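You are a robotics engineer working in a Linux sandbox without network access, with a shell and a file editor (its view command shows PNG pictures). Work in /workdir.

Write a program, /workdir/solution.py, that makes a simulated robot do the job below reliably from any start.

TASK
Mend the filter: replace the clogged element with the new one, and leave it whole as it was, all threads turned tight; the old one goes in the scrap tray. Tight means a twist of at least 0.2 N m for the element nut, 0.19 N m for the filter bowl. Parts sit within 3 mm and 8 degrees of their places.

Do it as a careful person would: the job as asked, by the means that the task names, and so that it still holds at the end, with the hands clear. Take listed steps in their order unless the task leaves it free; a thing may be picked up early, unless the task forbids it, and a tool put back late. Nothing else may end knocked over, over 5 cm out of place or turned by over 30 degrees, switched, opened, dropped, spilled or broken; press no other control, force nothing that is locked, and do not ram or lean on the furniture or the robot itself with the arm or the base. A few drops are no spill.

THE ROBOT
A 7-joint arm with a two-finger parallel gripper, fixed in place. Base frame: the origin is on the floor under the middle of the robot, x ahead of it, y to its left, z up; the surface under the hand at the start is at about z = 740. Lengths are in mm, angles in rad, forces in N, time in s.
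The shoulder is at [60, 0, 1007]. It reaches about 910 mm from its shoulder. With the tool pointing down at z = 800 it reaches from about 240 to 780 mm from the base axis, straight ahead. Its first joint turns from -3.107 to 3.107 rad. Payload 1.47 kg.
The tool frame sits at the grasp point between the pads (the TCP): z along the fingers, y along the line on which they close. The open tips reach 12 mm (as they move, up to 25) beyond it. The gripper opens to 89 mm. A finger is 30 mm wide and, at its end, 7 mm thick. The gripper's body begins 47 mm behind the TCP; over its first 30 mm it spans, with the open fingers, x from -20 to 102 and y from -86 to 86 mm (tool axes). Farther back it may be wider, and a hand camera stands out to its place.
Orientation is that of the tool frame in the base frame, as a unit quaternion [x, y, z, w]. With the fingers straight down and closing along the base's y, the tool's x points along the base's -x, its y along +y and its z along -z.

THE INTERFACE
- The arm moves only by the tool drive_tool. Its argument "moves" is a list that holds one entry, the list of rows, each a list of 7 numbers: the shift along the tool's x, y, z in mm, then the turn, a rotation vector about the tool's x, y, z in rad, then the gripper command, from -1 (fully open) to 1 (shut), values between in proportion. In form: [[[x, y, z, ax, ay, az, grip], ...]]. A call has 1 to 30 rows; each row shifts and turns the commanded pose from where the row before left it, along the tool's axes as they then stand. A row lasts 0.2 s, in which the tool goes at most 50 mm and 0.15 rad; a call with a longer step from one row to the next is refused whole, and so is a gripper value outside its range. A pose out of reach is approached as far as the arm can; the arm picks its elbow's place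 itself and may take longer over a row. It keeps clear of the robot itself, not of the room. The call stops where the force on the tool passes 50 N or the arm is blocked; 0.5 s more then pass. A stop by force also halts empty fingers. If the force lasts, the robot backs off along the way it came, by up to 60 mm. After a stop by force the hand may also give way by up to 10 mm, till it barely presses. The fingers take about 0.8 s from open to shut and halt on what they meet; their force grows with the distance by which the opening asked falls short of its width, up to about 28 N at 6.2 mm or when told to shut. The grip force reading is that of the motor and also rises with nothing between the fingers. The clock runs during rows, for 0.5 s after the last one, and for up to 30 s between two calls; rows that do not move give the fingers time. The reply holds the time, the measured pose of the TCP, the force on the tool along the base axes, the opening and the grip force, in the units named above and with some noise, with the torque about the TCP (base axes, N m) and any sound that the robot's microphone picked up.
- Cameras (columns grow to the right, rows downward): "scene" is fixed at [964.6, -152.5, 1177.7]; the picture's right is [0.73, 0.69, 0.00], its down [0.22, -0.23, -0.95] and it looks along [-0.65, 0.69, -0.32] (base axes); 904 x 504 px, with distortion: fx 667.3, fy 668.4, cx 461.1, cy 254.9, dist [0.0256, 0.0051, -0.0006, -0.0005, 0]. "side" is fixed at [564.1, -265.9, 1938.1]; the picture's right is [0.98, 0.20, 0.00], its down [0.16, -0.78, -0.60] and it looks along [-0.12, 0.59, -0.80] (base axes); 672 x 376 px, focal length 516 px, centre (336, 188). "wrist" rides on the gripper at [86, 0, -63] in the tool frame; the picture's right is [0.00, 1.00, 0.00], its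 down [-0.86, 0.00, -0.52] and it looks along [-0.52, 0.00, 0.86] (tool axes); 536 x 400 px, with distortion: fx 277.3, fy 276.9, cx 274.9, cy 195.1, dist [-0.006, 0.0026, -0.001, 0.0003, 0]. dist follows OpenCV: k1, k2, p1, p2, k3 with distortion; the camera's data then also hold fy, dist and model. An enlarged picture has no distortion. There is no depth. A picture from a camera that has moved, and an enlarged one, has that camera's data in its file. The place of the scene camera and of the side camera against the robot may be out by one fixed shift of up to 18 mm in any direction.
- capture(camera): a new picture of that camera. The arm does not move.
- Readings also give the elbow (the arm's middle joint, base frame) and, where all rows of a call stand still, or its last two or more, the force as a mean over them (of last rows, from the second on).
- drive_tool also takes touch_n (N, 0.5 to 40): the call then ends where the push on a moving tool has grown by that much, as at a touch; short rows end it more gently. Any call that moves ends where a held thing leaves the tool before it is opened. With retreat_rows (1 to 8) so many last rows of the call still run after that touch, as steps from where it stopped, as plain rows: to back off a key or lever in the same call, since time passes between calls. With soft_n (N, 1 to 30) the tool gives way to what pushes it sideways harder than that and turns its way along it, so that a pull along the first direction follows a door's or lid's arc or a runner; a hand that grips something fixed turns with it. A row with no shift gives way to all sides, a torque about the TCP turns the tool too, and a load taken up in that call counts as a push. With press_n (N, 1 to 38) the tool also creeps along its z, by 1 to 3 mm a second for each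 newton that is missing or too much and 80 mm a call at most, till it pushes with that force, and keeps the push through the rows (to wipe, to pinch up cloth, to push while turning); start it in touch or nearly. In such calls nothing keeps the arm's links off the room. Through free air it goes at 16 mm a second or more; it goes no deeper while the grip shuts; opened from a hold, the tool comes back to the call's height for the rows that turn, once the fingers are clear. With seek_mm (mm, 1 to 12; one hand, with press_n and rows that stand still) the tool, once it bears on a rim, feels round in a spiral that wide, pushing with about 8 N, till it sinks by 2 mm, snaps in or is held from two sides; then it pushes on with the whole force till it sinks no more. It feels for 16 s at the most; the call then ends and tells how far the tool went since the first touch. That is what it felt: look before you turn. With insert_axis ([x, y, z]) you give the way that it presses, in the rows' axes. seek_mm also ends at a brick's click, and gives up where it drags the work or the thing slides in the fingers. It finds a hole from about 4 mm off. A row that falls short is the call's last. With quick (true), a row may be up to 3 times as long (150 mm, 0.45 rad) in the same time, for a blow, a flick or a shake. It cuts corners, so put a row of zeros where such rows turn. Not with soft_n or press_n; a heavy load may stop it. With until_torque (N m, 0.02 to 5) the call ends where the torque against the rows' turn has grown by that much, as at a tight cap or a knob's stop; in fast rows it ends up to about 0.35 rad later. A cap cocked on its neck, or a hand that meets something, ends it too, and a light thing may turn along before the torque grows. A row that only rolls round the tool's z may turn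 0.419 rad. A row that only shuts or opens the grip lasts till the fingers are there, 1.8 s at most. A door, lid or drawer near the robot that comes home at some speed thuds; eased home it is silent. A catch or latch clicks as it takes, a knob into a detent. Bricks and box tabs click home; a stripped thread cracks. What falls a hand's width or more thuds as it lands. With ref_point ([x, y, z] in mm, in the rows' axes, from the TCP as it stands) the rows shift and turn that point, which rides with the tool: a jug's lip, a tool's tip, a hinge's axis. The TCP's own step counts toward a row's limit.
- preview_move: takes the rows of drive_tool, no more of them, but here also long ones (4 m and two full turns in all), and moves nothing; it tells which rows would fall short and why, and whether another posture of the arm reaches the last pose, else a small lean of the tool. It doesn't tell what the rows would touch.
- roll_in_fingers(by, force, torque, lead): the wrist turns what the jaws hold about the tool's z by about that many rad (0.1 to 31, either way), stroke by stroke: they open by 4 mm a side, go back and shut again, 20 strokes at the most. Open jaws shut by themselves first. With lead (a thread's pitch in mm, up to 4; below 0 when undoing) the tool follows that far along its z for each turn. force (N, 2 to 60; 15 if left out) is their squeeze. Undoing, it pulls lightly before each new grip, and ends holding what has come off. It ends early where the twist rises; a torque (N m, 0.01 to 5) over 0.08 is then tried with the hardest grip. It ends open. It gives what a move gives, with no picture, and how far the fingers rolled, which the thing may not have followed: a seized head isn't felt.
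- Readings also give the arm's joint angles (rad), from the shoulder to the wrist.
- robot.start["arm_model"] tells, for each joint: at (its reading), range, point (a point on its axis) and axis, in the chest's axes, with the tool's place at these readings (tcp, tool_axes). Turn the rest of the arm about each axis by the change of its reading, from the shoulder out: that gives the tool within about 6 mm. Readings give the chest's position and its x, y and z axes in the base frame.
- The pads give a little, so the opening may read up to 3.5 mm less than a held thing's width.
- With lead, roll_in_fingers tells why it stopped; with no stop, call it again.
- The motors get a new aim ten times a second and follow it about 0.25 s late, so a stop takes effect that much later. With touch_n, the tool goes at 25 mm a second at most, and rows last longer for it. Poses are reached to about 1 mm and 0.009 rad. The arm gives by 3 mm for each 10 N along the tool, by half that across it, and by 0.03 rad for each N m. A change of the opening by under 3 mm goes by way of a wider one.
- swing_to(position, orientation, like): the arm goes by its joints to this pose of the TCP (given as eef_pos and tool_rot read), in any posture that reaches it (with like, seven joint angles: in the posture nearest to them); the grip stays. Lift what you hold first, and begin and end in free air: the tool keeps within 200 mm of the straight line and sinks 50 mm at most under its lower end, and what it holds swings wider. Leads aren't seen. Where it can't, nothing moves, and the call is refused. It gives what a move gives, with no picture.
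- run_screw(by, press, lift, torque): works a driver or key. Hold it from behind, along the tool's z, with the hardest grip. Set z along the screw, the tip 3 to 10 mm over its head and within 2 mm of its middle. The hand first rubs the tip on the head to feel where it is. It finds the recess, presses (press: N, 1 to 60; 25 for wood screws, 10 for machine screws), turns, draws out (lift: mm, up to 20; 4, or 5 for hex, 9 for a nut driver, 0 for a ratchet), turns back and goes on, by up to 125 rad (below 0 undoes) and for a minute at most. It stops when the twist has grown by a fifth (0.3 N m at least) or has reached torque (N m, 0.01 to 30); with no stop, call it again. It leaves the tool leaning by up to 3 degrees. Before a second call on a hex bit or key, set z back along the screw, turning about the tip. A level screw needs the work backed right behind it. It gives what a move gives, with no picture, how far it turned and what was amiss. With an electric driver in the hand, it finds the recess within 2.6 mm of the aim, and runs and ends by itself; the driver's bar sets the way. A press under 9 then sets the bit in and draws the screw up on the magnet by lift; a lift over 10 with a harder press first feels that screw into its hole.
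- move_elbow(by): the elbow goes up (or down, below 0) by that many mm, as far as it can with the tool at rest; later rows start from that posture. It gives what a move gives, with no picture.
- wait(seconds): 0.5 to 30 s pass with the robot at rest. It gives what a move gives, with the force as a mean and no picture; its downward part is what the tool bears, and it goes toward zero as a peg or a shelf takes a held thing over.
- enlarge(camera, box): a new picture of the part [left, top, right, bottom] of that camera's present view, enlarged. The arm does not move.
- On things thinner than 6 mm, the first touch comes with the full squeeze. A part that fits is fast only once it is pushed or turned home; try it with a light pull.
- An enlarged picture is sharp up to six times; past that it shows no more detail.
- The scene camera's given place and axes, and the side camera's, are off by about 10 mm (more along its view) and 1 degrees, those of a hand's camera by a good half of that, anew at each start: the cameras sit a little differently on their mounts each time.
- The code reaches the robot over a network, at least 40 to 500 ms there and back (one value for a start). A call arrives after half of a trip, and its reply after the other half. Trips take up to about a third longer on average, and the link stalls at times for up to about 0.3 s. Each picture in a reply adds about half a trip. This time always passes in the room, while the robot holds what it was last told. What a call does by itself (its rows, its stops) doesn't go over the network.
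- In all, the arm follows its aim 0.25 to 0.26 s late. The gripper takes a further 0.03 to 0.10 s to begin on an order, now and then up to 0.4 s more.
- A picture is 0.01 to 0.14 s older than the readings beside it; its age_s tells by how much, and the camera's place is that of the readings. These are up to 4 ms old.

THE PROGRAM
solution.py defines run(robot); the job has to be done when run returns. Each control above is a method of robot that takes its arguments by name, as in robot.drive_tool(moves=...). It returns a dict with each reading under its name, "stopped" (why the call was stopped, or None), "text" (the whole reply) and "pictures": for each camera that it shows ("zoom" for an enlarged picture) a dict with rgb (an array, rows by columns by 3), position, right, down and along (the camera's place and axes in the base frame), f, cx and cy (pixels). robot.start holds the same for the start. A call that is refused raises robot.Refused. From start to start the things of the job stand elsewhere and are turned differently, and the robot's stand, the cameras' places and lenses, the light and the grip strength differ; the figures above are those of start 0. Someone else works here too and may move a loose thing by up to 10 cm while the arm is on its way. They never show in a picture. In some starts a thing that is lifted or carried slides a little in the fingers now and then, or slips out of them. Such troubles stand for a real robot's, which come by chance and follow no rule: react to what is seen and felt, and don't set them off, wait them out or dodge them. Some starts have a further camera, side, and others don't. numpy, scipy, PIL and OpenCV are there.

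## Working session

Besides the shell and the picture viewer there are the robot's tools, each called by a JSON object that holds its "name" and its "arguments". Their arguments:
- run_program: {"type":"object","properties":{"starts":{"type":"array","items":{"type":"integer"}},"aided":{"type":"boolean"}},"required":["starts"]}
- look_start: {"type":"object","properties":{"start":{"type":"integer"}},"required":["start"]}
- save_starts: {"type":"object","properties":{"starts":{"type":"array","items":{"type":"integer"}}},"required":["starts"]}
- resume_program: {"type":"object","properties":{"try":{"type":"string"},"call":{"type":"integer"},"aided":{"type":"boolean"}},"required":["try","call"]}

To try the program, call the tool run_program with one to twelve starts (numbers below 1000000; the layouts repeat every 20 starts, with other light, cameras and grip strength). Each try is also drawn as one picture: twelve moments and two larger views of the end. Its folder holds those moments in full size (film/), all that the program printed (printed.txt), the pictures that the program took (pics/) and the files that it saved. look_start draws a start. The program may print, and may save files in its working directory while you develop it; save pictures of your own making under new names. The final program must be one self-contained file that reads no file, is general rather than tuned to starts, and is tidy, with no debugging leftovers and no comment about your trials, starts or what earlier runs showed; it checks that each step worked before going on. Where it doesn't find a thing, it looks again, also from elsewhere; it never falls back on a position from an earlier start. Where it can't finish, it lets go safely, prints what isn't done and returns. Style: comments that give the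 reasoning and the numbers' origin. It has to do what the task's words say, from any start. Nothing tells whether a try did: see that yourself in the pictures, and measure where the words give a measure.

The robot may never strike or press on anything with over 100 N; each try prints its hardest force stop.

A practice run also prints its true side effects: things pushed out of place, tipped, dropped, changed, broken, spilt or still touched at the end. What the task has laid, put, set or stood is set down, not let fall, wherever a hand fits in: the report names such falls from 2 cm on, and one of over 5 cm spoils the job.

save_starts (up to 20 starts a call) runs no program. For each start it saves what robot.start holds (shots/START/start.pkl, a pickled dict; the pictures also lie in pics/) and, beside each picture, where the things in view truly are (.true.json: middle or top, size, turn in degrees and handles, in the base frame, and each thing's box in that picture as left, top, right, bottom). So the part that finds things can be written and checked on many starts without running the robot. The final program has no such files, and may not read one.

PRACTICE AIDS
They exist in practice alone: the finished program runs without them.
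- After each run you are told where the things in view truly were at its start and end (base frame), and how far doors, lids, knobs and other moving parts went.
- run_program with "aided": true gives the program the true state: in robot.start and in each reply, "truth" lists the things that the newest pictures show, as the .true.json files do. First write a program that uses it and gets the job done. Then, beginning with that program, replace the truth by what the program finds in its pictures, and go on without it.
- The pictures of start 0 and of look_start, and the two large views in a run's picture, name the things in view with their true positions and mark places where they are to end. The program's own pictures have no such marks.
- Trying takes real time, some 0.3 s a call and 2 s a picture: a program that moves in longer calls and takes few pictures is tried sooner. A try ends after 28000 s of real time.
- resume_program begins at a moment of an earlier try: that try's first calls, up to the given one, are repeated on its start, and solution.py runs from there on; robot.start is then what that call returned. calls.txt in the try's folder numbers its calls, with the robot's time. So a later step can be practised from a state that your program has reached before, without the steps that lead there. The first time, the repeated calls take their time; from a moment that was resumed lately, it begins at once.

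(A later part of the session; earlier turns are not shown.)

```bash
cd /workdir; cat src/e_job.py
```

```text
# ---------------------------------------------------------------- the job

CELL = 5            # of the map of bare table
TRIES = 5
AGREED = 0.28       # a true outline reaches 0.37 and more, a false one about 0.2 at most
SLACK_TWIST = 0.15  # a running thread takes under 0.05 N m


class Job:
    def __init__(self, robot):
        self.robot = robot
        self.arm = Arm(robot)
        self.table = 740        # as the task gives it; a touch on the filter corrects it
        self.filter = Thing('filter', PLATE, PLATE)
        self.tray = Thing('scrap tray', TRAY, TRAY)
        self.bowl = Part('filter bowl', BOWL, CAP, width=34, hold=101, seat=34, pitch=2, entry=40, twist=0.19)
        self.nut = Part('element nut', NUT, NUT_FACE, width=26, hold=27, seat=82.2, pitch=1, entry=88.2, twist=0.2)
        self.old, self.new = (Part(name, ELEMENT, ELEMENT_RIM, width=29.5, hold=36, seat=44.2, entry=44.2)
                              for name in ('clogged element', 'new element'))
        self.things = (self.filter, self.tray, self.bowl, self.nut, self.old, self.new)
        self.on_filter = {self.bowl, self.nut, self.old}
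        self.side = np.arange(-900, 901, CELL)
        self.cells = grid(self.side, self.side, (0,))
        self.bare = np.zeros(len(self.cells), bool)

    # ------------------------------------------------------------ finding things

    def go_above(self, spot, turn=TURN, height=195):
        """At this height the fingers clear the whole filter, and the camera the leaning leaflet, at any turn."""
        if self.arm.held:
            height = max(160, self.arm.held.hold + STUD_TIP + 18)    # low, yet clear of stud and nut
        self.arm.travel(np.r_[spot[:2], self.table + height], turn)

    def mark_bare(self, view, mask):
        cells = self.cells + [0, 0, self.table]
        near = np.linalg.norm(cells - view.origin, axis=1) < 550    # further off, a small error reaches far
        self.bare |= near & view.lookup(mask, view.project(cells))

    def look(self):
        view = self.arm.look()
        self.mark_bare(view, cv2.morphologyEx(view.table.astype(np.uint8), cv2.MORPH_OPEN, np.ones((7, 7))) > 0)
        return view

    def matches(self, view, thing):
        """What looks like the thing in this picture, best first: (it or its fallen form, rough pose)."""
        spots = grid(*[np.arange(-800, 900, 48)] * 2)
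        spots = spots[(polar(spots)[0] > 200) & (polar(spots)[0] < 800)]
        if isinstance(thing, Part):
            coloured = ~view.table
            forms = [(thing, [0]), (thing.on_its_side(), np.arange(0, 2 * np.pi if thing is self.bowl else np.pi, np.pi / 12))]
        else:
            coloured = ~view.table & (view.red == (thing is self.tray))
            forms = [(thing, np.arange(0, np.pi, np.pi / 20))]
        rough = [(score, form, pose) for form, yaws in forms
                 for score, pose in search(view, form.body, yaws, coloured, spots, self.table)]
        others = [other.pose for other in self.things if other is not thing and other.pose is not None]
        found = []
        for _, form, pose in sorted(rough, key=lambda match: -match[0]):
            taken = others + [at for same, at in found if same is form]
            if all(np.linalg.norm(pose[:2] - at[:2]) > 25 for at in taken):
                found.append((form, pose))
        return found

    def viewpoints(self, thing):
        """Where to look: its last place, where the fixed cameras see its like, then all over the table."""
        last = thing.pose
        if last is not None:
            yield last, TURN
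        for camera in ('scene', 'side'):
            if camera in self.robot.start['pictures']:
                for _, pose in self.matches(View(self.robot.capture(camera=camera)['pictures'][camera]), thing)[:1]:
                    yield pose, TURN
        if last is not None:
            yield last, -1.2
        middle = polar(self.robot.start['eef_pos'] if self.filter.pose is None else self.filter.pose)[1]
        for turn in (TURN, 0):
            for bearing in (0, 0.5, 1, -0.5, -1):
                yield cartesian(480, middle + bearing), turn

    def sightings(self, thing):
        """Likenesses of the thing, each seen from about above it: (view, form, rough pose)."""
        for spot, turn in self.viewpoints(thing):
            self.go_above(spot, turn)
            view = self.look()
            for form, pose in self.matches(view, thing)[:3]:
                nearby = [(form, pose)]
                if np.linalg.norm(pose[:2] - self.arm.position[:2]) > 60:
                    self.go_above(pose, turn)
                    view = self.look()
                    nearby = [(f, p) for f, p in self.matches(view, thing) if np.linalg.norm(p[:2] - pose[:2]) < 60]
                for match in nearby[:2]:
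                    yield view, *match
        raise Failed(f'the {thing.name} was not found')

    def confirm(self, thing, form, pose):
        """Take the thing's exact pose from a close look, if that shows the outline of this form there."""
        view = self.arm.look_closely(placed(form.body, pose))
        pose, agreement = fit_pose(view, form.rim, pose)
        brown = np.mean(view.hue[view.silhouette(form.body, pose)] < -0.3) > 0.05
        if agreement < AGREED or (thing in (self.old, self.new) and brown != (thing is self.old)):
            return False
        thing.pose = form.pose = pose
        return True

    def find(self, thing):
        """Set the thing's pose from new pictures, and end about above it. Gives the thing, or its fallen form."""
        if thing.pose is not None and thing is not self.tray:
            self.go_above(thing.pose)
            if self.confirm(thing, thing, thing.pose):
                return thing
        for view, form, pose in self.sightings(thing):
            if thing is self.tray:      # its red is proof enough, and it has room to spare
                thing.pose = pose
            elif not self.confirm(thing, form, pose):
                continue
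            # What it hides counts as bare; room() adds its footprint again.
            self.mark_bare(view, cv2.dilate(view.silhouette(form.body, pose).astype(np.uint8), np.ones((15, 15))) > 0)
            return form

    def calibrate(self, views, pose):
        """Fit the filter's pose and the hand camera's mount together; plate and cap give two depths."""
        def sights(values):
            plate = np.r_[values[:2], self.table, values[2]]
            for view in views:
                view.mount = values[3:]
            return [(view, shape, at) for view in views
                    for shape, at in ((PLATE, plate), (CAP, plate + [0, 0, self.bowl.seat, 0]))]

        spread = np.array([20, 20, 0.2, 6, 6, 6, 10, 10, 10])
        values = fit(sights, np.r_[pose[[0, 1, 3]], self.arm.mount], (14, 10, 6, 3, 1.5, 1), spread)
        if np.mean([view.agreement(shape, at) for view, shape, at in sights(values)]) < 0.45:
            return False
        self.filter.pose, self.arm.mount = np.r_[values[:2], self.table, values[2]], values[3:]
        return True

    def survey(self):
        """Find everything before taking the filter apart."""
        for _, _, pose in self.sightings(self.filter):
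            views = []
            # Turning the hand parts the mount's error from the filter's place; shifting shows its tilt.
            for turn, shift in ((TURN, (0, 50, 0)), (TURN, (20, -50, 0)), (0.6, (0, 0, 0)), (-1.2, (0, 0, 0))):
                self.go_above(pose[:3] + hand_axes(pose, turn) @ shift, turn, height=205)
                self.look()
                views.append(self.arm.look_closely(placed(np.vstack([PLATE, BOWL + [0, 0, self.bowl.seat]]), pose)))
            if self.calibrate(views, pose):
                break
        foot = self.feel(self.bowl, slack=15)
        if foot is None:
            raise Failed('the filter is not where it was seen')
        self.table += foot - self.bowl.seat
        self.calibrate(views, self.filter.pose)
        self.find(self.new)
        self.find(self.tray)

    # ------------------------------------------------------------ room on the table

    def room(self, points, but):
        """Distance from each point to the nearest thing, or to table that no picture has shown bare."""
        bare = self.bare.copy()
        for thing in self.things:
            if thing is not but and thing.pose is not None:
                own = placed(self.cells - thing.pose[:3], np.r_[0, 0, 0, -thing.pose[3]])
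                bare &= (np.abs(own[:, :2]) > thing.body[:, :2].max(axis=0)).any(axis=1)
        distance = CELL * distance_transform_edt(bare.reshape(len(self.side), -1))
        return map_coordinates(distance, np.moveaxis((points[..., :2] - self.side[0]) / CELL, -1, 0), order=1)

    def best_turn(self, spot, opening, but, turns=np.linspace(-TURN, TURN, 25)):
        """The hand's turn that leaves most room, first for the fingers, then for body and camera."""
        fingers = grid((-16, 0, 16), (-opening / 2 - 10, opening / 2 + 10), (0,))
        body = np.vstack([grid((-20, 20), (-70, 70), (0,)), grid((60, 110), (-25, 25), (0,))])
        room = self.room(np.array([spot[:3] + np.vstack([fingers, body]) @ hand_axes(spot, turn).T for turn in turns]), but)
        score = 3 * room[:, :len(fingers)].min(axis=1).clip(0, 15) + room[:, len(fingers):].clip(0, 40).mean(axis=1)
        return turns[np.argmax(score - 0.3 * np.abs(turns - TURN))]

    def free_spot(self, but, reach=(330, 620), extent=(0,)):
        """The spot nearest to the hand with 100 mm of room, else the roomiest within that reach.

        extent names the points that need this room, by how much further from the robot they are.
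        """
        radius, bearing = polar(self.cells)
        within = (radius > reach[0]) & (radius < reach[1])
        cells, outward = self.cells[within], np.c_[np.cos(bearing), np.sin(bearing)][within]
        room = self.room(np.array([cells[:, :2] + further * outward for further in extent]), but).min(axis=0)
        return cells[np.argmax(room.clip(0, 100) - 0.1 * np.linalg.norm(cells[:, :2] - self.arm.position[:2], axis=1))]

    # ------------------------------------------------------------ handling parts

    def close_in(self, part, foot, turn):
        """Lower the open fingers round a part. True if nothing was in their way."""
        self.arm.open(part.width + 22)
        return (self.arm.settle(foot[:3] + [0, 0, part.height + TIP + 10], turn)
                and not self.arm.slide(foot[2] + part.hold))

    def between_fingers(self, part):
        """Someone may have moved the part since it was found. Along the tool's y the fingers centre it."""
        pose, agreement = fit_pose(self.arm.look_closely(placed(part.rim, part.pose)), part.rim, part.pose, (4, 2, 1))
        return agreement > AGREED and (np.abs(self.arm.axes.T @ (pose[:3] - self.arm.position))[:2] < [2.5, 4]).all()

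    def grasp(self, part, turn):
        """Take hold of a part that was just found. True if it is in the hand."""
        self.go_above(part.pose, turn)
        if self.close_in(part, part.pose, turn) and (part.lying or self.between_fingers(part)):
            if self.arm.shut(part.width):
                self.arm.held = part
                return True
            self.arm.open(part.width + 22)
        return False

    def set_down(self, spot, turn, floor=0):
        """Put the held part on a floor that high over the table. False if it met something else."""
        part = self.arm.held
        self.go_above(spot, turn)
        z = self.table + floor + part.hold
        # A part that has slid in the fingers touches early, but not by as much as a thing in the way.
        if not self.arm.land(z) or self.arm.position[2] > z + 10:
            self.bare &= np.linalg.norm(self.cells[:, :2] - spot[:2], axis=1) > 50
            return False
        part.pose = np.r_[self.arm.position[:2], self.table + floor, 0]
        self.arm.open(part.width + 16)
        self.arm.slide(self.table + floor + part.height + TIP + 15)
        return True

    def park(self):
        part = self.arm.held
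        for _ in range(TRIES):
            spot = self.free_spot(part)
            if self.set_down(spot, self.best_turn(spot, part.width + 16, part)):
                return
        raise Failed('no free place to set a part down')

    def heading(self, fallen):
        """The hand's turn that puts the camera over a fallen part's top; only the bowl's ends differ."""
        turn = wrapped(fallen.pose[3] - polar(fallen.pose)[1])
        return turn if fallen.name == self.bowl.name else wrapped(2 * turn) / 2

    def lay_out(self, part, fallen):
        """Lay a fallen part, top away from the robot, where the leaning hand has room and reach."""
        heading = self.heading(fallen)
        turns = wrapped(heading + np.array([0, np.pi]) + (np.pi / 2 if fallen.width == part.height else 0))
        turn = self.best_turn(fallen.pose, fallen.width + 22, part, turns[np.abs(turns) < WRIST_LIMIT])
        if not self.grasp(fallen, turn):
            return False
        turn = np.clip(wrapped(turn - heading), -WRIST_LIMIT, WRIST_LIMIT)
        if not any(self.set_down(self.free_spot(part, (400, 550), (-100, 0, 60)), turn) for _ in range(TRIES)):
            raise Failed('no free place to stand a part up')
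        part.pose = fallen.pose
        return True

    def stand_up(self, part, fallen):
        """Grip the part across with the hand leaning back, tip it a quarter turn and set it on its foot.

        At leans of -0.5 and 1.07 rad, camera and wrist clear the table and the fingers' corners reach
        29 and 26 mm down. The pads then cover a part whose middle is 12 mm short of the TCP.
        """
        turn = self.heading(fallen)
        outward = hand_axes(fallen.pose, turn)[:, 0]
        above = fallen.pose[:3] + 12 * outward + [0, 0, 110]
        gripped = replace(part, width=2 * part.radius)
        self.go_above(above, turn)
        self.arm.open(gripped.width + 22)
        if self.arm.settle(above, turn, -0.5) and not self.arm.slide(self.table + 32) and self.arm.shut(gripped.width):
            self.arm.held = gripped
            self.arm.slide(above[2])
            self.arm.move(above, turn, np.pi / 2 - 0.5, touch_n=8)
            self.arm.land(self.table + part.height / 2 + 12)
            part.pose = np.r_[(above + (32 - part.radius) * outward)[:2], self.table, 0]
        self.arm.open(gripped.width + 16)
        self.arm.slide(above[2] + 50)
        self.arm.move(above + [0, 0, 50], turn)

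    def pick_up(self, part):
        """Get a part on the table into the hand, upright."""
        laid = None
        for _ in range(2 * TRIES):
            form = self.find(part)
            if not form.lying:
                if self.grasp(part, self.best_turn(part.pose, part.width + 22, part)):
                    return
            elif laid is not None and np.linalg.norm(form.pose[:2] - laid[:2]) < 25 and abs(self.heading(form)) < 0.7:
                self.stand_up(part, form)
            elif self.lay_out(part, form):
                laid = part.pose
        raise Failed(f'the {part.name} could not be picked up')

    def tray_is_filled(self):
        """True if a patch of an element's size interrupts the red of the tray's floor."""
        self.find(self.tray)
        self.go_above(self.tray.pose, turn=0)       # from here the fingers hide none of it
        view = self.look()
        hue = view.hue[view.silhouette(TRAY * [0.85, 0.8, 0.5], self.tray.pose) & ~view.table]
        return np.mean(hue > np.median(hue) + 0.4) > 0.02

    # ------------------------------------------------------------ at the filter

    def on_axis(self, height):
        return np.r_[self.filter.pose[:2], self.table + height]

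    def feel(self, part, slack=2):
        """The height of the part's foot on the filter, by a touch on its top; None if it isn't there."""
        if np.linalg.norm(self.arm.position[:2] - self.filter.pose[:2]) > 10:
            self.go_above(self.filter.pose)
        highest, lowest = part.entry + 7 + slack, part.seat - slack     # it may be perched on the stud's tip
        reach = part.height + TIP
        start = self.on_axis(max(highest + part.height, STUD_TIP) + TIP + 5)
        self.arm.rise(start[2])
        self.arm.open(14)       # wide enough to pass the stud, narrow enough to meet every part
        touched = self.arm.settle(start, TURN) and self.arm.slide(self.table + lowest + reach - 2, speed=7, touch=3)
        foot = self.arm.position[2] - reach - self.table
        self.arm.slide(start[2])
        return foot if touched and lowest < foot < highest else None

    def regrip(self, part, turn):
        """Let go, turn the hand and grip again."""
        self.arm.open(part.width + 18)
        self.arm.roll(self.arm.aim[3] - turn)
        if not self.arm.shut(part.width):
            raise Failed(f'the {part.name} is no longer between the fingers')

    def stroke(self, part, angle, limit, press=0):
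        """Turn the part from a new grip, following its thread. True if the twist rose to the limit."""
        self.regrip(part, np.sign(angle) * TURN)
        if press:
            self.arm.roll(0, sink=press)
        stopped = self.arm.roll(angle, sink=angle / (2 * np.pi) * part.pitch, until_torque=limit)
        if press:
            self.arm.roll(0, sink=-press)
        return stopped

    def foot_in_hand(self, part):
        return self.arm.aim[2] - part.hold - self.table

    def comes_away(self):
        """Try a slow pull, far below the filter's weight. True if the gripped part followed."""
        aim, z = self.arm.aim[2], self.arm.position[2]
        self.arm.slide(z + 4.5, speed=4, touch=4)
        if self.arm.position[2] > z + 2.5:
            return True
        self.arm.roll(0, sink=self.arm.aim[2] - aim)
        return False

    def unscrew(self, part):
        """With the open fingers round the part: True once it is gripped and off its thread."""
        if self.foot_in_hand(part) > part.entry - 1:
            self.regrip(part, TURN)
            if not part.pitch or self.comes_away():
                return True
            # Caught by the thread's very start it jams; from further in, one sweep passes that point.
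            self.stroke(part, TURN, SLACK_TWIST, press=0.7)
        while self.foot_in_hand(part) < part.entry + part.pitch:
            tight = self.foot_in_hand(part) < part.seat + 0.7
            stopped = self.stroke(part, -2 * TURN, 1 if tight else SLACK_TWIST)
            # Pull before letting go, since a part left on the thread's start may catch again.
            if self.foot_in_hand(part) > part.entry - 1.5 and self.comes_away():
                return True
            if stopped:
                break
        return False

    def draw_off(self, part):
        """Lift the held part clear of the stud, giving way where it rubs. False if it stays caught."""
        for _ in range(TRIES):
            if not self.arm.slide(self.table + STUD_TIP + 10 + part.hold, touch=5):
                return True
            self.arm.relax()
        self.arm.slide(self.table + part.seat + part.hold, speed=8)
        return False

    def take_off(self, part):
        """Undo the part if it is threaded, and lift it clear. False if it isn't on the filter."""
        for _ in range(TRIES):
            self.find(self.filter)
            foot = self.feel(part)
            if foot is None:
                return False
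            if self.close_in(part, self.on_axis(foot), TURN) and self.unscrew(part):
                self.arm.held = part
                if self.draw_off(part):
                    return True
            self.arm.open(part.width + 22)
        raise Failed(f'the {part.name} does not come off')

    def fetch(self, part):
        """Get the part into the hand, from wherever it is."""
        if self.arm.held is not part and not (part in self.on_filter and self.take_off(part)):
            self.on_filter.discard(part)
            self.pick_up(part)
        self.on_filter.discard(part)
        part.pose = None

    def lower_onto_filter(self, part):
        """Leave the held part on its seat or the start of its thread. False if it is still held."""
        self.find(self.filter)
        if not self.arm.settle(self.on_axis(STUD_TIP + 8 + part.hold), TURN):
            return False
        z = self.table + part.entry + part.hold
        self.arm.slide(z - 5, speed=8, touch=3)
        for _ in range(3):      # it may stop on the stud's tip, and again on the shoulder below
            if self.arm.position[2] > z + 2.5:
                self.arm.seek()
        astray = np.linalg.norm(self.arm.position[:2] - self.filter.pose[:2]) > 6.5
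        # A part that resists a pull has caught its thread, at whatever height the fingers hold it.
        if (astray or abs(self.arm.position[2] - z) > 2.5) and (not part.pitch or self.comes_away()) and self.draw_off(part):
            return False
        self.on_filter.add(part)
        self.arm.open(part.width + 22)
        return True

    def screw_home(self, part):
        """Run the part from the start of its thread down to its seat. False if it doesn't get there."""
        foot = self.feel(part)
        if foot is None or not self.close_in(part, self.on_axis(foot), TURN):
            return False
        stopped = self.stroke(part, 2 * TURN, SLACK_TWIST, press=1)
        if self.comes_away():
            self.arm.land(self.table + foot + part.hold)
            return False
        while not stopped and self.foot_in_hand(part) > part.seat - 1:
            stopped = self.stroke(part, 2 * TURN, SLACK_TWIST)
        return True

    def tighten(self, part):
        """Turn on in small steps, reading the twist at rest, until it is well over what is asked."""
        if not self.close_in(part, self.on_axis(part.seat), TURN):
            return False
        zero = self.arm.twist(8)
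        if not self.arm.shut(part.width):
            return False
        best, aim = 0, 1.7 * part.twist
        for step in range(80):      # the 4.8 rad of one stroke
            self.arm.roll(0.06)
            if self.arm.twist(1) - zero > max(best - 0.03, 0.8 * part.twist):
                best = max(best, self.arm.twist(6) - zero)
            # The fingers may slip over the knurl short of the aim; after three of its flats they do no better.
            if best > aim or (best > 1.15 * part.twist and step > 30):
                break
        if best < aim:
            # Driven briskly over the knurl's corners, they take the part a few degrees further.
            for _ in range(2):
                self.stroke(part, 2 * TURN, 3 * part.twist)
        print(f'{part.name}: {best:.2f} N m measured, {part.twist} asked')
        return best > part.twist

    # ------------------------------------------------------------ the steps

    def remove(self, part):
        self.fetch(part)
        self.park()
        return True

    def discard(self, part):
        # An element that slipped out may have landed in the tray.
        if self.arm.held or part in self.on_filter or not self.tray_is_filled():
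            self.fetch(part)
            self.find(self.tray)
            turn = self.best_turn(self.tray.pose, part.width + 16, self.tray)
            return self.set_down(self.tray.pose, turn, TRAY_FLOOR) and self.tray_is_filled()
        return True

    def fit_on(self, part):
        self.fetch(part)
        if not self.lower_onto_filter(part):
            self.park()     # a new grip holds it centred and upright again
            return False
        done = not part.pitch or self.screw_home(part)
        self.arm.open(part.width + 22)
        foot = self.feel(part)
        # Only a part that is down on its seat is tightened, never one that binds on a crossed thread.
        done = done and foot is not None and foot < part.seat + 1.2 and (not part.pitch or self.tighten(part))
        self.arm.open(part.width + 22)
        return done

    def attempt(self, step, part):
        for _ in range(TRIES):
            try:
                if step(part):
                    return
            except Slipped:
                print(f'the {part.name} slipped out of the fingers')
                part.pose = np.r_[self.arm.position[:2], self.table, 0]
                if np.linalg.norm(part.pose[:2] - self.filter.pose[:2]) < 20:
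                    self.on_filter.add(part)    # it may have dropped onto the stud; a touch will tell
        raise Failed('too many tries')

    def withdraw(self):
        """Let go safely and take the hand well clear."""
        if self.arm.held:
            try:
                self.park()
            except (Failed, Slipped):
                pass
        self.arm.rise(self.table + 240)


def run(robot):
    job = Job(robot)
    steps = [('take off the filter bowl', job.remove, job.bowl),
             ('take off the element nut', job.remove, job.nut),
             ('put the clogged element in the scrap tray', job.discard, job.old),
             ('fit the new element', job.fit_on, job.new),
             ('tighten the element nut', job.fit_on, job.nut),
             ('tighten the filter bowl', job.fit_on, job.bowl)]
    try:
        job.survey()
        while steps:
            job.attempt(*steps[0][1:])
            steps.pop(0)
        print('the filter is mended')
    except (Failed, robot.Refused) as trouble:
        print(f'stopped: {trouble}. Not done: ' + '; '.join(words for words, _, _ in steps))
    job.withdraw()
```

```bash
cd /workdir; cat dev/build.sh dev/harness.py dev/x3.py dev/t3.py; cat dev/ov.py
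```

```text
#!/bin/bash
# build.sh            -> final program;  build.sh dev [extra files] -> with the logging harness
cd /workdir; cat src/[a-e]_*.py > solution.py
if [ "$1" = dev ]; then shift; cat dev/harness.py "$@" >> solution.py; fi
python -c "import ast;ast.parse(open('solution.py').read())"


# ======================= development harness (never part of the final program)
import functools, pickle, traceback
np.set_printoptions(precision=2, suppress=True, linewidth=220)
_L = open('log.txt', 'w'); _S = dict(t=0, truth={}, depth=0, n=0, arm=None); _OV = []
def _log(*a): print(f"{_S['t']:6.1f}", '  ' * _S['depth'], *a, file=_L, flush=True)
def _short(x):
    if isinstance(x, Thing): return x.name + ('/L' if x.lying else '')
    if isinstance(x, View): return 'view'
    if isinstance(x, np.ndarray): return str(x) if x.size < 10 else 'arr'
    if isinstance(x, (list, tuple)): return '[' + ','.join(_short(y) for y in x[:4]) + ']'
    if isinstance(x, float): return f'{x:.2f}'
    if callable(x): return x.__name__
    return str(x)[:90]
def _wrap(cls, name, pre=True):
    f = getattr(cls, name)
    @functools.wraps(f)
    def g(self, *a, **k):
        s = name + '(' + ', '.join(_short(x) for x in a) + ')'
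        if pre: _log(s)
        _S['depth'] += 1
        try: r = f(self, *a, **k)
        except BaseException as e:
            _S['depth'] -= 1; _log(name, 'raised', repr(e)); raise
        _S['depth'] -= 1
        arm = self if isinstance(self, Arm) else self.arm
        extra = ''
        if name == 'find':
            t = _S['truth'].get({'filter': 'filter head'}.get(a[0].name, a[0].name)); extra = f'pose {a[0].pose}'
            if t: extra += f" err {a[0].pose[:2] - t.get('centre', t.get('top'))[:2]} true z {t.get('centre', t.get('top'))[2]} tilt {t.get('tilt')}"
        if name == 'calibrate': extra = f'mount {arm.mount} pose {self.filter.pose} table {self.table:.2f}'
        if name in ('settle', 'slide', 'shut', 'stroke', 'comes_away', 'seek', 'relax'): extra = f'p {arm.position} aimz {arm.aim[2]:.1f} M {arm.moment} turn {arm.aim[3]:.2f} tilt {arm.axes[:2, 2] * 1000} op {arm.opening} F {_S.get("F")}'
        if (r is not None or extra) and not (name == 'twist' and a[0] == 1): _log(name if pre else s, '->', _short(r), extra)
        return r
    setattr(cls, name, g)
for _n in _JOB_WRAP if '_JOB_WRAP' in globals() else 'survey find pick_up set_down take_off lower_onto_filter screw_home tighten attempt withdraw stand_up lay_out grasp draw_off'.split():
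    if hasattr(Job, _n): _wrap(Job, _n)
for _n in 'calibrate feel between_fingers best_turn free_spot matches tray_is_filled stroke comes_away'.split():
    if hasattr(Job, _n): _wrap(Job, _n, False)
for _n in 'settle slide shut twist seek relax'.split(): _wrap(Arm, _n, False)
_agree = View.agreement
def _agreement(self, shape, pose, tolerance=0.4):
    r = _agree(self, shape, pose, tolerance); _log(f'agreement {r:.2f} #{_S["n"]}')
    im = self._rgb.copy(); e = self.edges(shape, pose, 3 * tolerance)
    for q in self.project(placed(self.outline(shape, pose, 96)[0], pose)): cv2.circle(im, tuple(int(x) for x in np.rint(q).clip(-999, 9999)), 1, (255, 0, 0), -1)
    for q in e[1][np.abs(self.misfit(e, pose)) < tolerance]: cv2.circle(im, tuple(int(x) for x in np.rint(q)), 1, (0, 255, 0), -1)
    cv2.putText(im, f"{_S['n']} t{_S['t']:.0f} {r:.2f}", (4, 20), 0, 0.7, (255, 255, 0), 2); _S['n'] += 1
    _OV.append(cv2.imencode('.jpg', im[..., ::-1])[1]); return r
View.agreement = _agreement
_vinit = View.__init__
def _init(self, picture, *a):
    _vinit(self, picture, *a); self._rgb = picture['rgb']
View.__init__ = _init
class _Spy:
    def __init__(s, r): s._r = r; s.start = r.start; s.Refused = r.Refused; s._see('start', r.start)
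    def _see(s, n, r):
        if 'time_s' in r: _S['t'] = r['time_s']
        if 'contact_force' in r: _S['F'] = r.get('mean force', r['contact_force'])
        for t in sorted(r.get('truth') or [], key=lambda t: 'centre' in t): _S['truth'][t['name']] = t
        known = ('time_s', 'eef_pos', 'tool_rot', 'contact_force', 'mean force', 'moment', 'opening', 'grasp_force', 'joint angles', 'elbow', 'joints allow', 'chest', 'stopped')
        extra = [l[:200] for l in r['text'].split('\n') if l and not l.startswith(known)] if n not in ('capture', 'enlarge', 'start') else []
        st = r.get('stopped')
        if extra or (st and 'force on the tool changed' not in st): _log('!!', n, st, extra)
    def __getattr__(s, n):
        f = getattr(s._r, n)
        def g(**k):
            r = f(**k); s._see(n, r); return r
        return g
_run = run
def run(robot):
    try: (_experiment if '_experiment' in globals() else _run)(_Spy(robot))
    except Exception: _log(traceback.format_exc()); raise
    finally: pickle.dump(_OV, open('ov.pkl', 'wb'))

import os
def _experiment(robot):
    # practice: let parts go during a carry, then recover them
    job = Job(robot); arm = job.arm; T = _S['truth']
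    k = int(os.getcwd().split('start')[-1]); rng = np.random.default_rng(k)
    job.survey()
    part = [job.new, job.bowl, job.nut][k % 3]
    if part is job.nut: job.attempt(job.remove, job.bowl)
    for n in range(4):
        job.fetch(part)
        spot = job.free_spot(part); turn = rng.uniform(-2, 2)
        arm.travel(np.r_[spot[:2], job.table + part.hold + (110 if n % 2 else 70)], turn)
        lean = rng.uniform(0.5, 1.0) if part is not job.nut or n % 2 else 1.45
        if abs(turn) > 0.6: arm.move(np.r_[spot[:2], arm.aim[2]], rng.uniform(-0.6, 0.6))
        arm.move(np.r_[spot[:2], arm.aim[2]], arm.aim[3], lean)
        if lean > 1.4: arm.slide(job.table + 60)
        arm.open(part.width + 30); arm.rise(job.table + 200); arm.move(np.r_[spot[:2], arm.aim[2]], arm.aim[3])
        part.pose = np.r_[arm.position[:2], job.table, 0]
        robot.capture(camera='wrist'); _log('DROPPED', T.get(part.name))
    job.fetch(part)
    if part is job.new:
        job.find(job.tray); _log('EMPTY'); job.tray_is_filled()
        arm.move(np.r_[job.tray.pose[:2], job.table + 90], 0); arm.open(60); arm.rise(job.table + 200); job.tray_is_filled()
    else:
        job.attempt(job.fit_on, part)
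    job.withdraw()
import sys,re,glob,json,cv2,numpy as np,pickle
from multiprocessing import Pool
src=''.join(open(f).read() for f in sorted(glob.glob('/workdir/src/[a-e]_*.py'))); exec(src)
np.set_printoptions(precision=2,suppress=True,linewidth=200)
def nums(s): return np.array(re.findall(r'-?\d+\.?\d*(?:e[-+]\d+)?',s),float)
def pic(run,n,cam):
    p=json.load(open(f'{run}/pics/{n:03d}_{cam}.json')); p['rgb']=cv2.imread(f'{run}/pics/{n:03d}_{cam}.png')[...,::-1].copy(); return p
def cases(run):
    calls=[l.split() for l in open(run+'/calls.txt')]
    P=sorted(f.split('/')[-1] for f in glob.glob(run+'/pics/*.png') if 'zoom' not in f and '/000_' not in f)
    T=[float(c[1]) for c in calls if c[3]=='capture']; assert len(P)==len(T),(run,len(P),len(T))
    caps={t:int(f[:3]) for t,f in zip(T,P) if 'wrist' in f}
    L=open(run+'/log.txt').read().split('\n'); seen=set()
    for i,l in enumerate(L):
        if 'calibrate(' in l and 'mount' in l:
            mount=nums(l.split('mount')[1].split('pose')[0]); fp=nums(l.split('pose')[1].split('table')[0])
        m=re.search(r'matches\(view, (filter bowl|new element|element nut|clogged element)\)',l)
        if m:
            t=float(l.split()[0]); t=next((c for c in caps if -0.1<c-t<0.7),None); nx=next((x for x in L[i:] if 'find -> '+m.group(1) in x and 'true z' in x),None)
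            if t in caps and nx and t not in seen:
                seen.add(t)
                true=nums(nx.split('pose')[1].split('err')[0])[:2]-nums(nx.split('err')[1].split('true')[0]); tilt=nums(nx.split('tilt')[1])[0]
                yield run,caps[t],m.group(1),mount,fp,true,tilt
def one(c):
    run,n,name,mount,fp,true,tilt=c
    p=pic(run,n,'wrist'); v=View(p,mount)
    part={'filter bowl':Part(name,BOWL,CAP),'element nut':Part(name,NUT,NUT_FACE)}.get(name) or Part(name,ELEMENT,ELEMENT_RIM)
    spots=grid(*[np.arange(-800,900,48)]*2); spots=spots[(polar(spots)[0]>200)&(polar(spots)[0]<800)]
    out=[]
    for form,yaws in ((part,[0]),(part.on_its_side(),np.arange(0,2*np.pi if 'bowl' in name else np.pi,np.pi/12))):
        R=search(v,form.body,yaws,~v.table,spots,740)
        tr=[(s,np.linalg.norm(q[:2]-true)) for s,q in R if np.linalg.norm(q[:2]-true)<30]
        own=lambda q: np.abs(placed((q[:3]-fp[:3])[None],np.r_[0,0,0,-fp[3]])[0,:2])
        fa=[(s,q) for s,q in R if np.linalg.norm(q[:2]-true)>60 and (own(q)>[95,62]).any()]
        out.append((f'{tr[0][0]:.2f} e{tr[0][1]:4.1f}' if tr else '   -      ')+' false '+(f'{fa[0][0]:.2f} {fa[0][1][:2].round()}' if fa else '-').ljust(18))
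    tcp=np.array(p['position'])+v.axes@np.array([0,0,0]); 
    return f'{run[-2:]} {n:3d} {name[-7:]} tilt {tilt:3.0f} d{np.linalg.norm(np.array(p["position"][:2])-true):4.0f} | st {out[0]} | ly {out[1]}'
if __name__=='__main__':
    C=[c for r in sys.argv[1:] for c in cases(r)]
    with Pool(2) as P: R=P.map(one,C)
    last=None
    for r in R:
        if r[7:]!=last: print(r)
        last=r[7:]
import sys,pickle,cv2; sys.path.insert(0,'/workdir/dev')
from showdata import mont
O=pickle.load(open(sys.argv[1]+'/ov.pkl','rb')); idx=[int(x) for x in sys.argv[4:]] or range(len(O))
mont([cv2.imdecode(O[i],1)[...,::-1] for i in idx],int(sys.argv[2]),int(sys.argv[3]))
```

```bash
cd /workdir; cat dev/t3.out | head -120; ls runs/017_start21 runs/017_start21/pics | head -60; cat dev/showdata.py dev/mont.py
```

```text
21  33 element tilt   0 d  76 | st 0.85 e 1.9 false 0.50 [781. 304.]   | ly 0.62 e 1.9 false 0.46 [617. 506.]  
21  76 element tilt  90 d  87 | st 0.56 e 4.9 false 0.57 [753. 364.]   | ly 0.72 e 1.3 false 0.50 [758. 364.]  
21  99 element tilt  90 d  83 | st 0.61 e 6.6 false 0.51 [668.  71.]   | ly 0.68 e 1.3 false 0.53 [738. 253.]  
21 144 element tilt  90 d  98 | st 0.53 e 7.8 false 0.51 [700.  81.]   | ly 0.72 e 2.3 false 0.53 [771. 284.]  
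21 146 element tilt  90 d  85 | st 0.60 e 4.8 false 0.55 [736. 213.]   | ly 0.75 e 2.3 false 0.53 [741. 213.]  
21 168 element tilt  90 d  88 | st 0.60 e 5.3 false 0.51 [731. 203.]   | ly 0.69 e 0.4 false 0.50 [657.  23.]  
21 208 element tilt  90 d  79 | st 0.54 e 8.4 false 0.56 [680.  21.]   | ly 0.71 e 0.8 false 0.53 [769. 220.]  
21 229 element tilt  90 d  86 | st 0.53 e 5.7 false 0.53 [673.  36.]   | ly 0.69 e 1.5 false 0.50 [675.  33.]  
22  32 element tilt   0 d  94 | st 0.80 e 1.8 false 0.47 [625. 498.]   | ly 0.69 e 2.9 false 0.46 [627. 501.]  
22 149 er bowl tilt   0 d 126 | st 0.80 e 4.6 false 0.41 [570. 364.]   | ly 0.64 e21.3 false 0.44 [580. 364.]  
22 170 er bowl tilt  91 d 186 | st 0.41 e27.4 false 0.41 [580. 349.]   | ly 0.66 e 1.2 false 0.47 [599. 349.]  
22 172 er bowl tilt  91 d  86 | st 0.45 e20.7 false 0.44 [652. 431.]   | ly 0.65 e 1.2 false 0.45 [704. 407.]  
22 186 er bowl tilt  91 d  86 | st 0.45 e20.7 false -                  | ly 0.65 e 1.2 false 0.50 [681. 397.]  
22 199 er bowl tilt  91 d  86 | st 0.45 e20.7 false -                  | ly 0.64 e 1.2 false 0.49 [676. 397.]  
22 212 er bowl tilt  91 d  87 | st 0.45 e20.7 false -                  | ly 0.65 e 1.2 false 0.50 [685. 397.]  
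22 226 er bowl tilt  91 d  87 | st 0.47 e20.7 false -                  | ly 0.65 e 1.2 false 0.51 [676. 397.]  
22 239 er bowl tilt  91 d  86 | st 0.46 e17.5 false -                  | ly 0.65 e 1.2 false 0.51 [685. 397.]  
22 252 er bowl tilt  91 d  86 | st 0.46 e20.7 false -                  | ly 0.62 e 1.2 false 0.53 [685. 397.]  
22 265 er bowl tilt  91 d  86 | st 0.46 e20.7 false -                  | ly 0.66 e 1.2 false 0.50 [676. 397.]  
22 278 er bowl tilt  91 d  87 | st 0.46 e20.7 false -                  | ly 0.65 e 1.2 false 0.50 [681. 397.]  
22 291 er bowl tilt  91 d  87 | st 0.46 e20.7 false -                  | ly 0.65 e 1.2 false 0.51 [681. 397.]  
23  33 element tilt   0 d  98 | st 0.70 e 1.1 false 0.44 [ 602. -212.] | ly 0.70 e 2.4 false 0.47 [ 559. -285.]
23 277 ent nut tilt 180 d  76 | st 0.82 e 0.7 false 0.60 [ 528. -201.] | ly 0.79 e 1.8 false 0.61 [ 365. -307.]
23 279 ent nut tilt 180 d  68 | st 0.89 e 1.8 false 0.64 [ 317. -316.] | ly 0.84 e 1.8 false 0.60 [ 320. -309.]
24  33 element tilt   0 d  55 | st 0.82 e 0.8 false 0.44 [ 665. -454.] | ly 0.61 e 3.3 false 0.45 [ 723. -409.]
24  68 element tilt  90 d  84 | st 0.65 e 5.9 false 0.55 [ 544. -421.] | ly 0.69 e 3.5 false 0.50 [ 544. -426.]
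24  91 element tilt  90 d  88 | st 0.61 e 7.0 false 0.55 [ 448. -467.] | ly 0.70 e 1.1 false 0.50 [ 448. -469.]
24 134 element tilt   0 d  65 | st 0.84 e 1.5 false 0.56 [ 675. -444.] | ly 0.64 e 1.5 false 0.54 [ 678. -447.]
24 155 element tilt  90 d  62 | st 0.64 e 7.3 false 0.56 [ 640. -426.] | ly 0.68 e 2.9 false 0.53 [ 425. -477.]
24 158 element tilt  90 d  89 | st 0.56 e 2.9 false 0.49 [ 374. -434.] | ly 0.76 e 2.9 false 0.53 [ 377. -439.]
24 179 element tilt  90 d  86 | st 0.55 e 7.9 false 0.55 [ 559. -444.] | ly 0.70 e 1.3 false 0.53 [ 561. -449.]
27  33 element tilt   0 d  83 | st 0.81 e 0.8 false -                  | ly 0.62 e 4.0 false -                 
27  65 element tilt  90 d  79 | st 0.54 e 7.2 false 0.55 [695. 286.]   | ly 0.68 e 1.1 false 0.53 [700. 286.]  
27  89 element tilt  90 d  87 | st 0.66 e 4.1 false 0.56 [660. 205.]   | ly 0.68 e 2.2 false 0.54 [690. 407.]  
27 133 element tilt  90 d  85 | st 0.50 e 4.8 false 0.54 [685. 208.]   | ly 0.76 e 0.8 false 0.55 [690. 205.]  
27 136 element tilt  90 d  86 | st 0.59 e 4.8 false 0.55 [645. 145.]   | ly 0.72 e 1.8 false 0.54 [650. 142.]  
27 140 element tilt  90 d 109 | st    -       false 0.55 [794.  49.]   | ly    -       false 0.53 [796.  46.]  
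27 144 element tilt  90 d 407 | st    -       false 0.54 [534. 609.]   | ly    -       false 0.55 [539. 609.]  
27 147 element tilt  90 d 276 | st    -       false -                  | ly    -       false 0.44 [673. 470.]  
27 149 element tilt  90 d 278 | st    -       false -                  | ly    -       false -                 
27 151 element tilt  90 d 170 | st 0.45 e 8.9 false 0.50 [758. 326.]   | ly 0.46 e 2.9 false 0.53 [761. 324.]  
27 155 element tilt  90 d  81 | st 0.57 e 7.1 false 0.54 [645. 134.]   | ly 0.72 e 1.8 false 0.53 [650. 134.]  
27 176 element tilt  90 d  81 | st 0.62 e 7.5 false 0.57 [647. 150.]   | ly 0.70 e 2.4 false 0.55 [650. 150.]  
27 217 element tilt  90 d  80 | st 0.65 e 6.1 false 0.54 [710. 390.]   | ly 0.64 e 1.3 false 0.53 [670. 160.]  
27 249 element tilt  90 d  90 | st 0.72 e 4.3 false 0.51 [657. 180.]   | ly 0.69 e 0.8 false 0.53 [693. 372.]  
27 290 element tilt  90 d  80 | st 0.55 e 6.8 false 0.55 [685. 167.]   | ly 0.70 e 2.4 false 0.55 [690. 165.]  
27 310 element tilt  90 d  86 | st 0.64 e 6.9 false 0.55 [668. 170.]   | ly 0.68 e 1.8 false 0.54 [673. 167.]  
28  33 element tilt   0 d  99 | st 0.71 e 2.5 false -                  | ly 0.59 e 2.2 false 0.49 [753. -70.]  
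28 134 er bowl tilt   0 d 119 | st 0.66 e 3.9 false 0.41 [ 397. -414.] | ly 0.51 e11.8 false 0.45 [ 393. -438.]
28 156 er bowl tilt  92 d 174 | st 0.51 e19.8 false -                  | ly 0.79 e 2.3 false 0.44 [ 633. -385.]
28 159 er bowl tilt  92 d  88 | st 0.50 e17.8 false -                  | ly 0.72 e 2.3 false 0.45 [ 695. -438.]
28 180 er bowl tilt  92 d  89 | st 0.49 e22.4 false -                  | ly 0.76 e 0.9 false -                 
28 183 er bowl tilt  92 d 190 | st    -       false -                  | ly 0.72 e 3.9 false -                 
28 195 er bowl tilt  92 d 198 | st    -       false -                  | ly 0.72 e 3.9 false 0.42 [ 532. -476.]
28 198 er bowl tilt  92 d  88 | st 0.49 e18.4 false -                  | ly 0.80 e 0.9 false -                 
28 238 er bowl tilt   0 d 132 | st 0.72 e 8.1 false -                  | ly 0.78 e11.3 false -                 
28 240 er bowl tilt   0 d  78 | st 0.86 e 5.5 false -                  | ly 0.51 e16.1 false -                 
28 261 er bowl tilt  92 d 156 | st 0.51 e20.8 false -                  | ly 0.90 e 4.0 false -                 
28 263 er bowl tilt  92 d  99 | st 0.41 e18.9 false -                  | ly 0.94 e 2.5 false -                 
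28 269 er bowl tilt  92 d  88 | st 0.45 e17.3 false -                  | ly 0.95 e 2.5 false -                 
28 275 er bowl tilt  92 d 109 | st    -       false -                  | ly 0.94 e 2.5 false -                 
28 278 er bowl tilt  92 d 134 | st 0.42 e17.7 false 0.44 [ 709. -265.] | ly 0.93 e 2.5 false 0.45 [ 709. -260.]
28 280 er bowl tilt  92 d  78 | st 0.42 e19.1 false 0.42 [ 777. -275.] | ly 0.93 e 2.5 false 0.46 [ 786. -265.]
28 284 er bowl tilt  92 d  74 | st    -       false -                  | ly    -       false 0.41 [503. -97.]  
28 295 er bowl tilt  92 d 238 | st    -       false -                  | ly 0.86 e 2.5 false -                 
28 297 er bowl tilt  92 d  99 | st    -       false -                  | ly 0.95 e 2.5 false -                 
28 317 er bowl tilt  92 d  87 | st 0.47 e17.2 false -                  | ly 0.91 e 3.5 false -                 
28 321 er bowl tilt  92 d 194 | st    -       false -                  | ly 0.85 e 5.1 false -                 
28 325 er bowl tilt  92 d 103 | st 0.53 e19.0 false -                  | ly 0.93 e 3.5 false -                 
28 330 er bowl tilt  92 d  86 | st 0.56 e21.1 false -                  | ly 0.94 e 3.5 false -                 
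28 335 er bowl tilt  92 d  94 | st 0.51 e19.0 false -                  | ly 0.91 e 3.5 false -                 
29  33 element tilt   0 d  67 | st 0.95 e 2.2 false 0.41 [662.  97.]   | ly 0.59 e 4.6 false 0.42 [700.  71.]  
29 293 ent nut tilt  90 d 193 | st 0.47 e 3.8 false 0.57 [492. 617.]   | ly 0.70 e 4.0 false 0.59 [488. 615.]  
29 295 ent nut tilt  90 d  92 | st 0.49 e 5.4 false 0.65 [516. 207.]   | ly 0.62 e 2.6 false 0.66 [514. 212.]  
runs/017_start21:
calls.txt
film
film.png
log.txt
ov.pkl
pics
printed.txt
solution.py

runs/017_start21/pics:
000_scene.json
000_scene.png
000_side.json
000_side.png
000_wrist.json
000_wrist.png
001_scene.json
001_scene.png
004_wrist.json
004_wrist.png
007_wrist.json
007_wrist.png
009_zoom.json
009_zoom.png
011_wrist.json
011_wrist.png
012_zoom.json
012_zoom.png
015_wrist.json
015_wrist.png
016_zoom.json
016_zoom.png
018_wrist.json
018_wrist.png
019_zoom.json
019_zoom.png
029_scene.json
029_scene.png
033_wrist.json
033_wrist.png
034_zoom.json
034_zoom.png
035_scene.json
035_scene.png
038_wrist.json
038_wrist.png
041_zoom.json
041_zoom.png
048_zoom.json
048_zoom.png
060_wrist.json
060_wrist.png
062_zoom.json
062_zoom.png
071_zoom.json
071_zoom.png
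074_zoom.json
074_zoom.png
076_wrist.json
import pickle,sys,cv2,numpy as np
def mont(ims,cols,w,out='/workdir/dev/m.png'):
    ims=[cv2.resize(i,(w,int(i.shape[0]*w/i.shape[1])),interpolation=cv2.INTER_AREA) for i in ims]
    h=max(i.shape[0] for i in ims)
    ims=[cv2.copyMakeBorder(i,0,h-i.shape[0],0,0,0) for i in ims]
    while len(ims)%cols: ims.append(ims[0]*0)
    cv2.imwrite(out,np.vstack([np.hstack(ims[i:i+cols]) for i in range(0,len(ims),cols)])[...,::-1])
import sys,cv2,numpy as np
# usage: mont.py out cols width files...
out,cols,w=sys.argv[1],int(sys.argv[2]),int(sys.argv[3])
ims=[]
for f in sys.argv[4:]:
    im=cv2.imread(f); im=cv2.resize(im,(w,int(im.shape[0]*w/im.shape[1])),interpolation=cv2.INTER_AREA)
    cv2.putText(im,f.split('/')[-1][:-4] if len(set(x.split('/')[1] for x in sys.argv[4:]))==1 else f.split('/')[1]+' '+f.split('/')[-1][:-4],(3,14),0,0.45,(0,255,255),1); ims.append(im)
h=max(i.shape[0] for i in ims)
ims=[cv2.copyMakeBorder(i,0,h-i.shape[0],0,0,0) for i in ims]
while len(ims)%cols: ims.append(ims[0]*0)
cv2.imwrite(out,np.vstack([np.hstack(ims[i:i+cols]) for i in range(0,len(ims),cols)]))
```

View /workdir/start0/pics/000_scene.png

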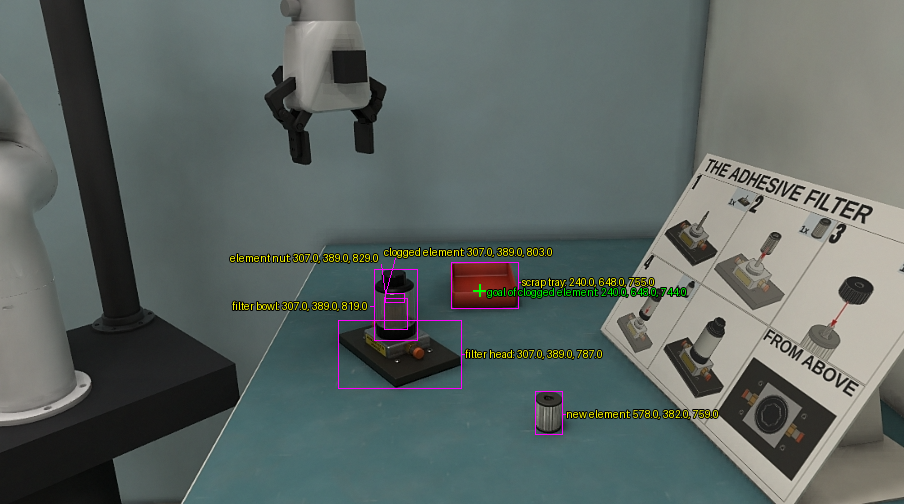

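```bash
cd /workdir; grep -n "agreement" runs/017_start21/log.txt | head -50; python dev/ov.py runs/017_start21 6 260 $(seq 16 39); cp dev/m.png dev/m1.png; python dev/ov.py runs/017_start28 6 260 $(seq 16 45); cp dev/m.png dev/m2.png; grep -c agreement runs/017_start2*/log.txt
```

```text
4:  24.7      agreement 0.48 #0
5:  24.7      agreement 0.87 #1
6:  24.7      agreement 0.46 #2
7:  24.7      agreement 0.79 #3
8:  24.7      agreement 0.24 #4
9:  24.7      agreement 0.80 #5
10:  24.7      agreement 0.42 #6
11:  24.7      agreement 0.86 #7
17:  46.2      agreement 0.48 #8
18:  46.2      agreement 0.87 #9
19:  46.2      agreement 0.46 #10
20:  46.2      agreement 0.79 #11
21:  46.2      agreement 0.24 #12
22:  46.2      agreement 0.80 #13
23:  46.2      agreement 0.42 #14
24:  46.2      agreement 0.86 #15
29:  60.0      agreement 0.66 #16
37:  77.5      agreement 0.67 #17
43:  90.7        agreement 0.59 #18
53: 109.3      agreement 0.29 #19
60: 126.4        agreement -0.00 #20
64: 131.2      agreement 0.05 #21
66: 133.1      agreement 0.41 #22
83: 171.7      agreement 0.00 #23
85: 173.6      agreement 0.45 #24
96: 227.8      agreement 0.65 #25
102: 240.9        agreement 0.59 #26
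111: 266.6      agreement 0.00 #27
114: 272.3      agreement 0.46 #28
131: 312.2      agreement 0.09 #29
133: 314.2      agreement 0.51 #30
144: 368.4      agreement 0.65 #31
150: 381.3        agreement 0.59 #32
158: 403.3      agreement 0.07 #33
160: 405.3      agreement 0.43 #34
177: 445.7      agreement 0.16 #35
179: 447.5      agreement 0.49 #36
190: 501.9      agreement 0.65 #37
196: 514.8        agreement 0.59 #38
runs/017_start21/log.txt:39
runs/017_start22/log.txt:42
runs/017_start23/log.txt:47
runs/017_start24/log.txt:34
runs/017_start25/log.txt:19
runs/017_start26/log.txt:21
runs/017_start27/log.txt:50
runs/017_start28/log.txt:60
runs/017_start29/log.txt:51Traceback (most recent call last):
  File "/workdir/dev/ov.py", line 4, in <module>
    mont([cv2.imdecode(O[i],1)[...,::-1] for i in idx],int(sys.argv[2]),int(sys.argv[3]))
                       ~^^^
IndexError: list index out of range
```

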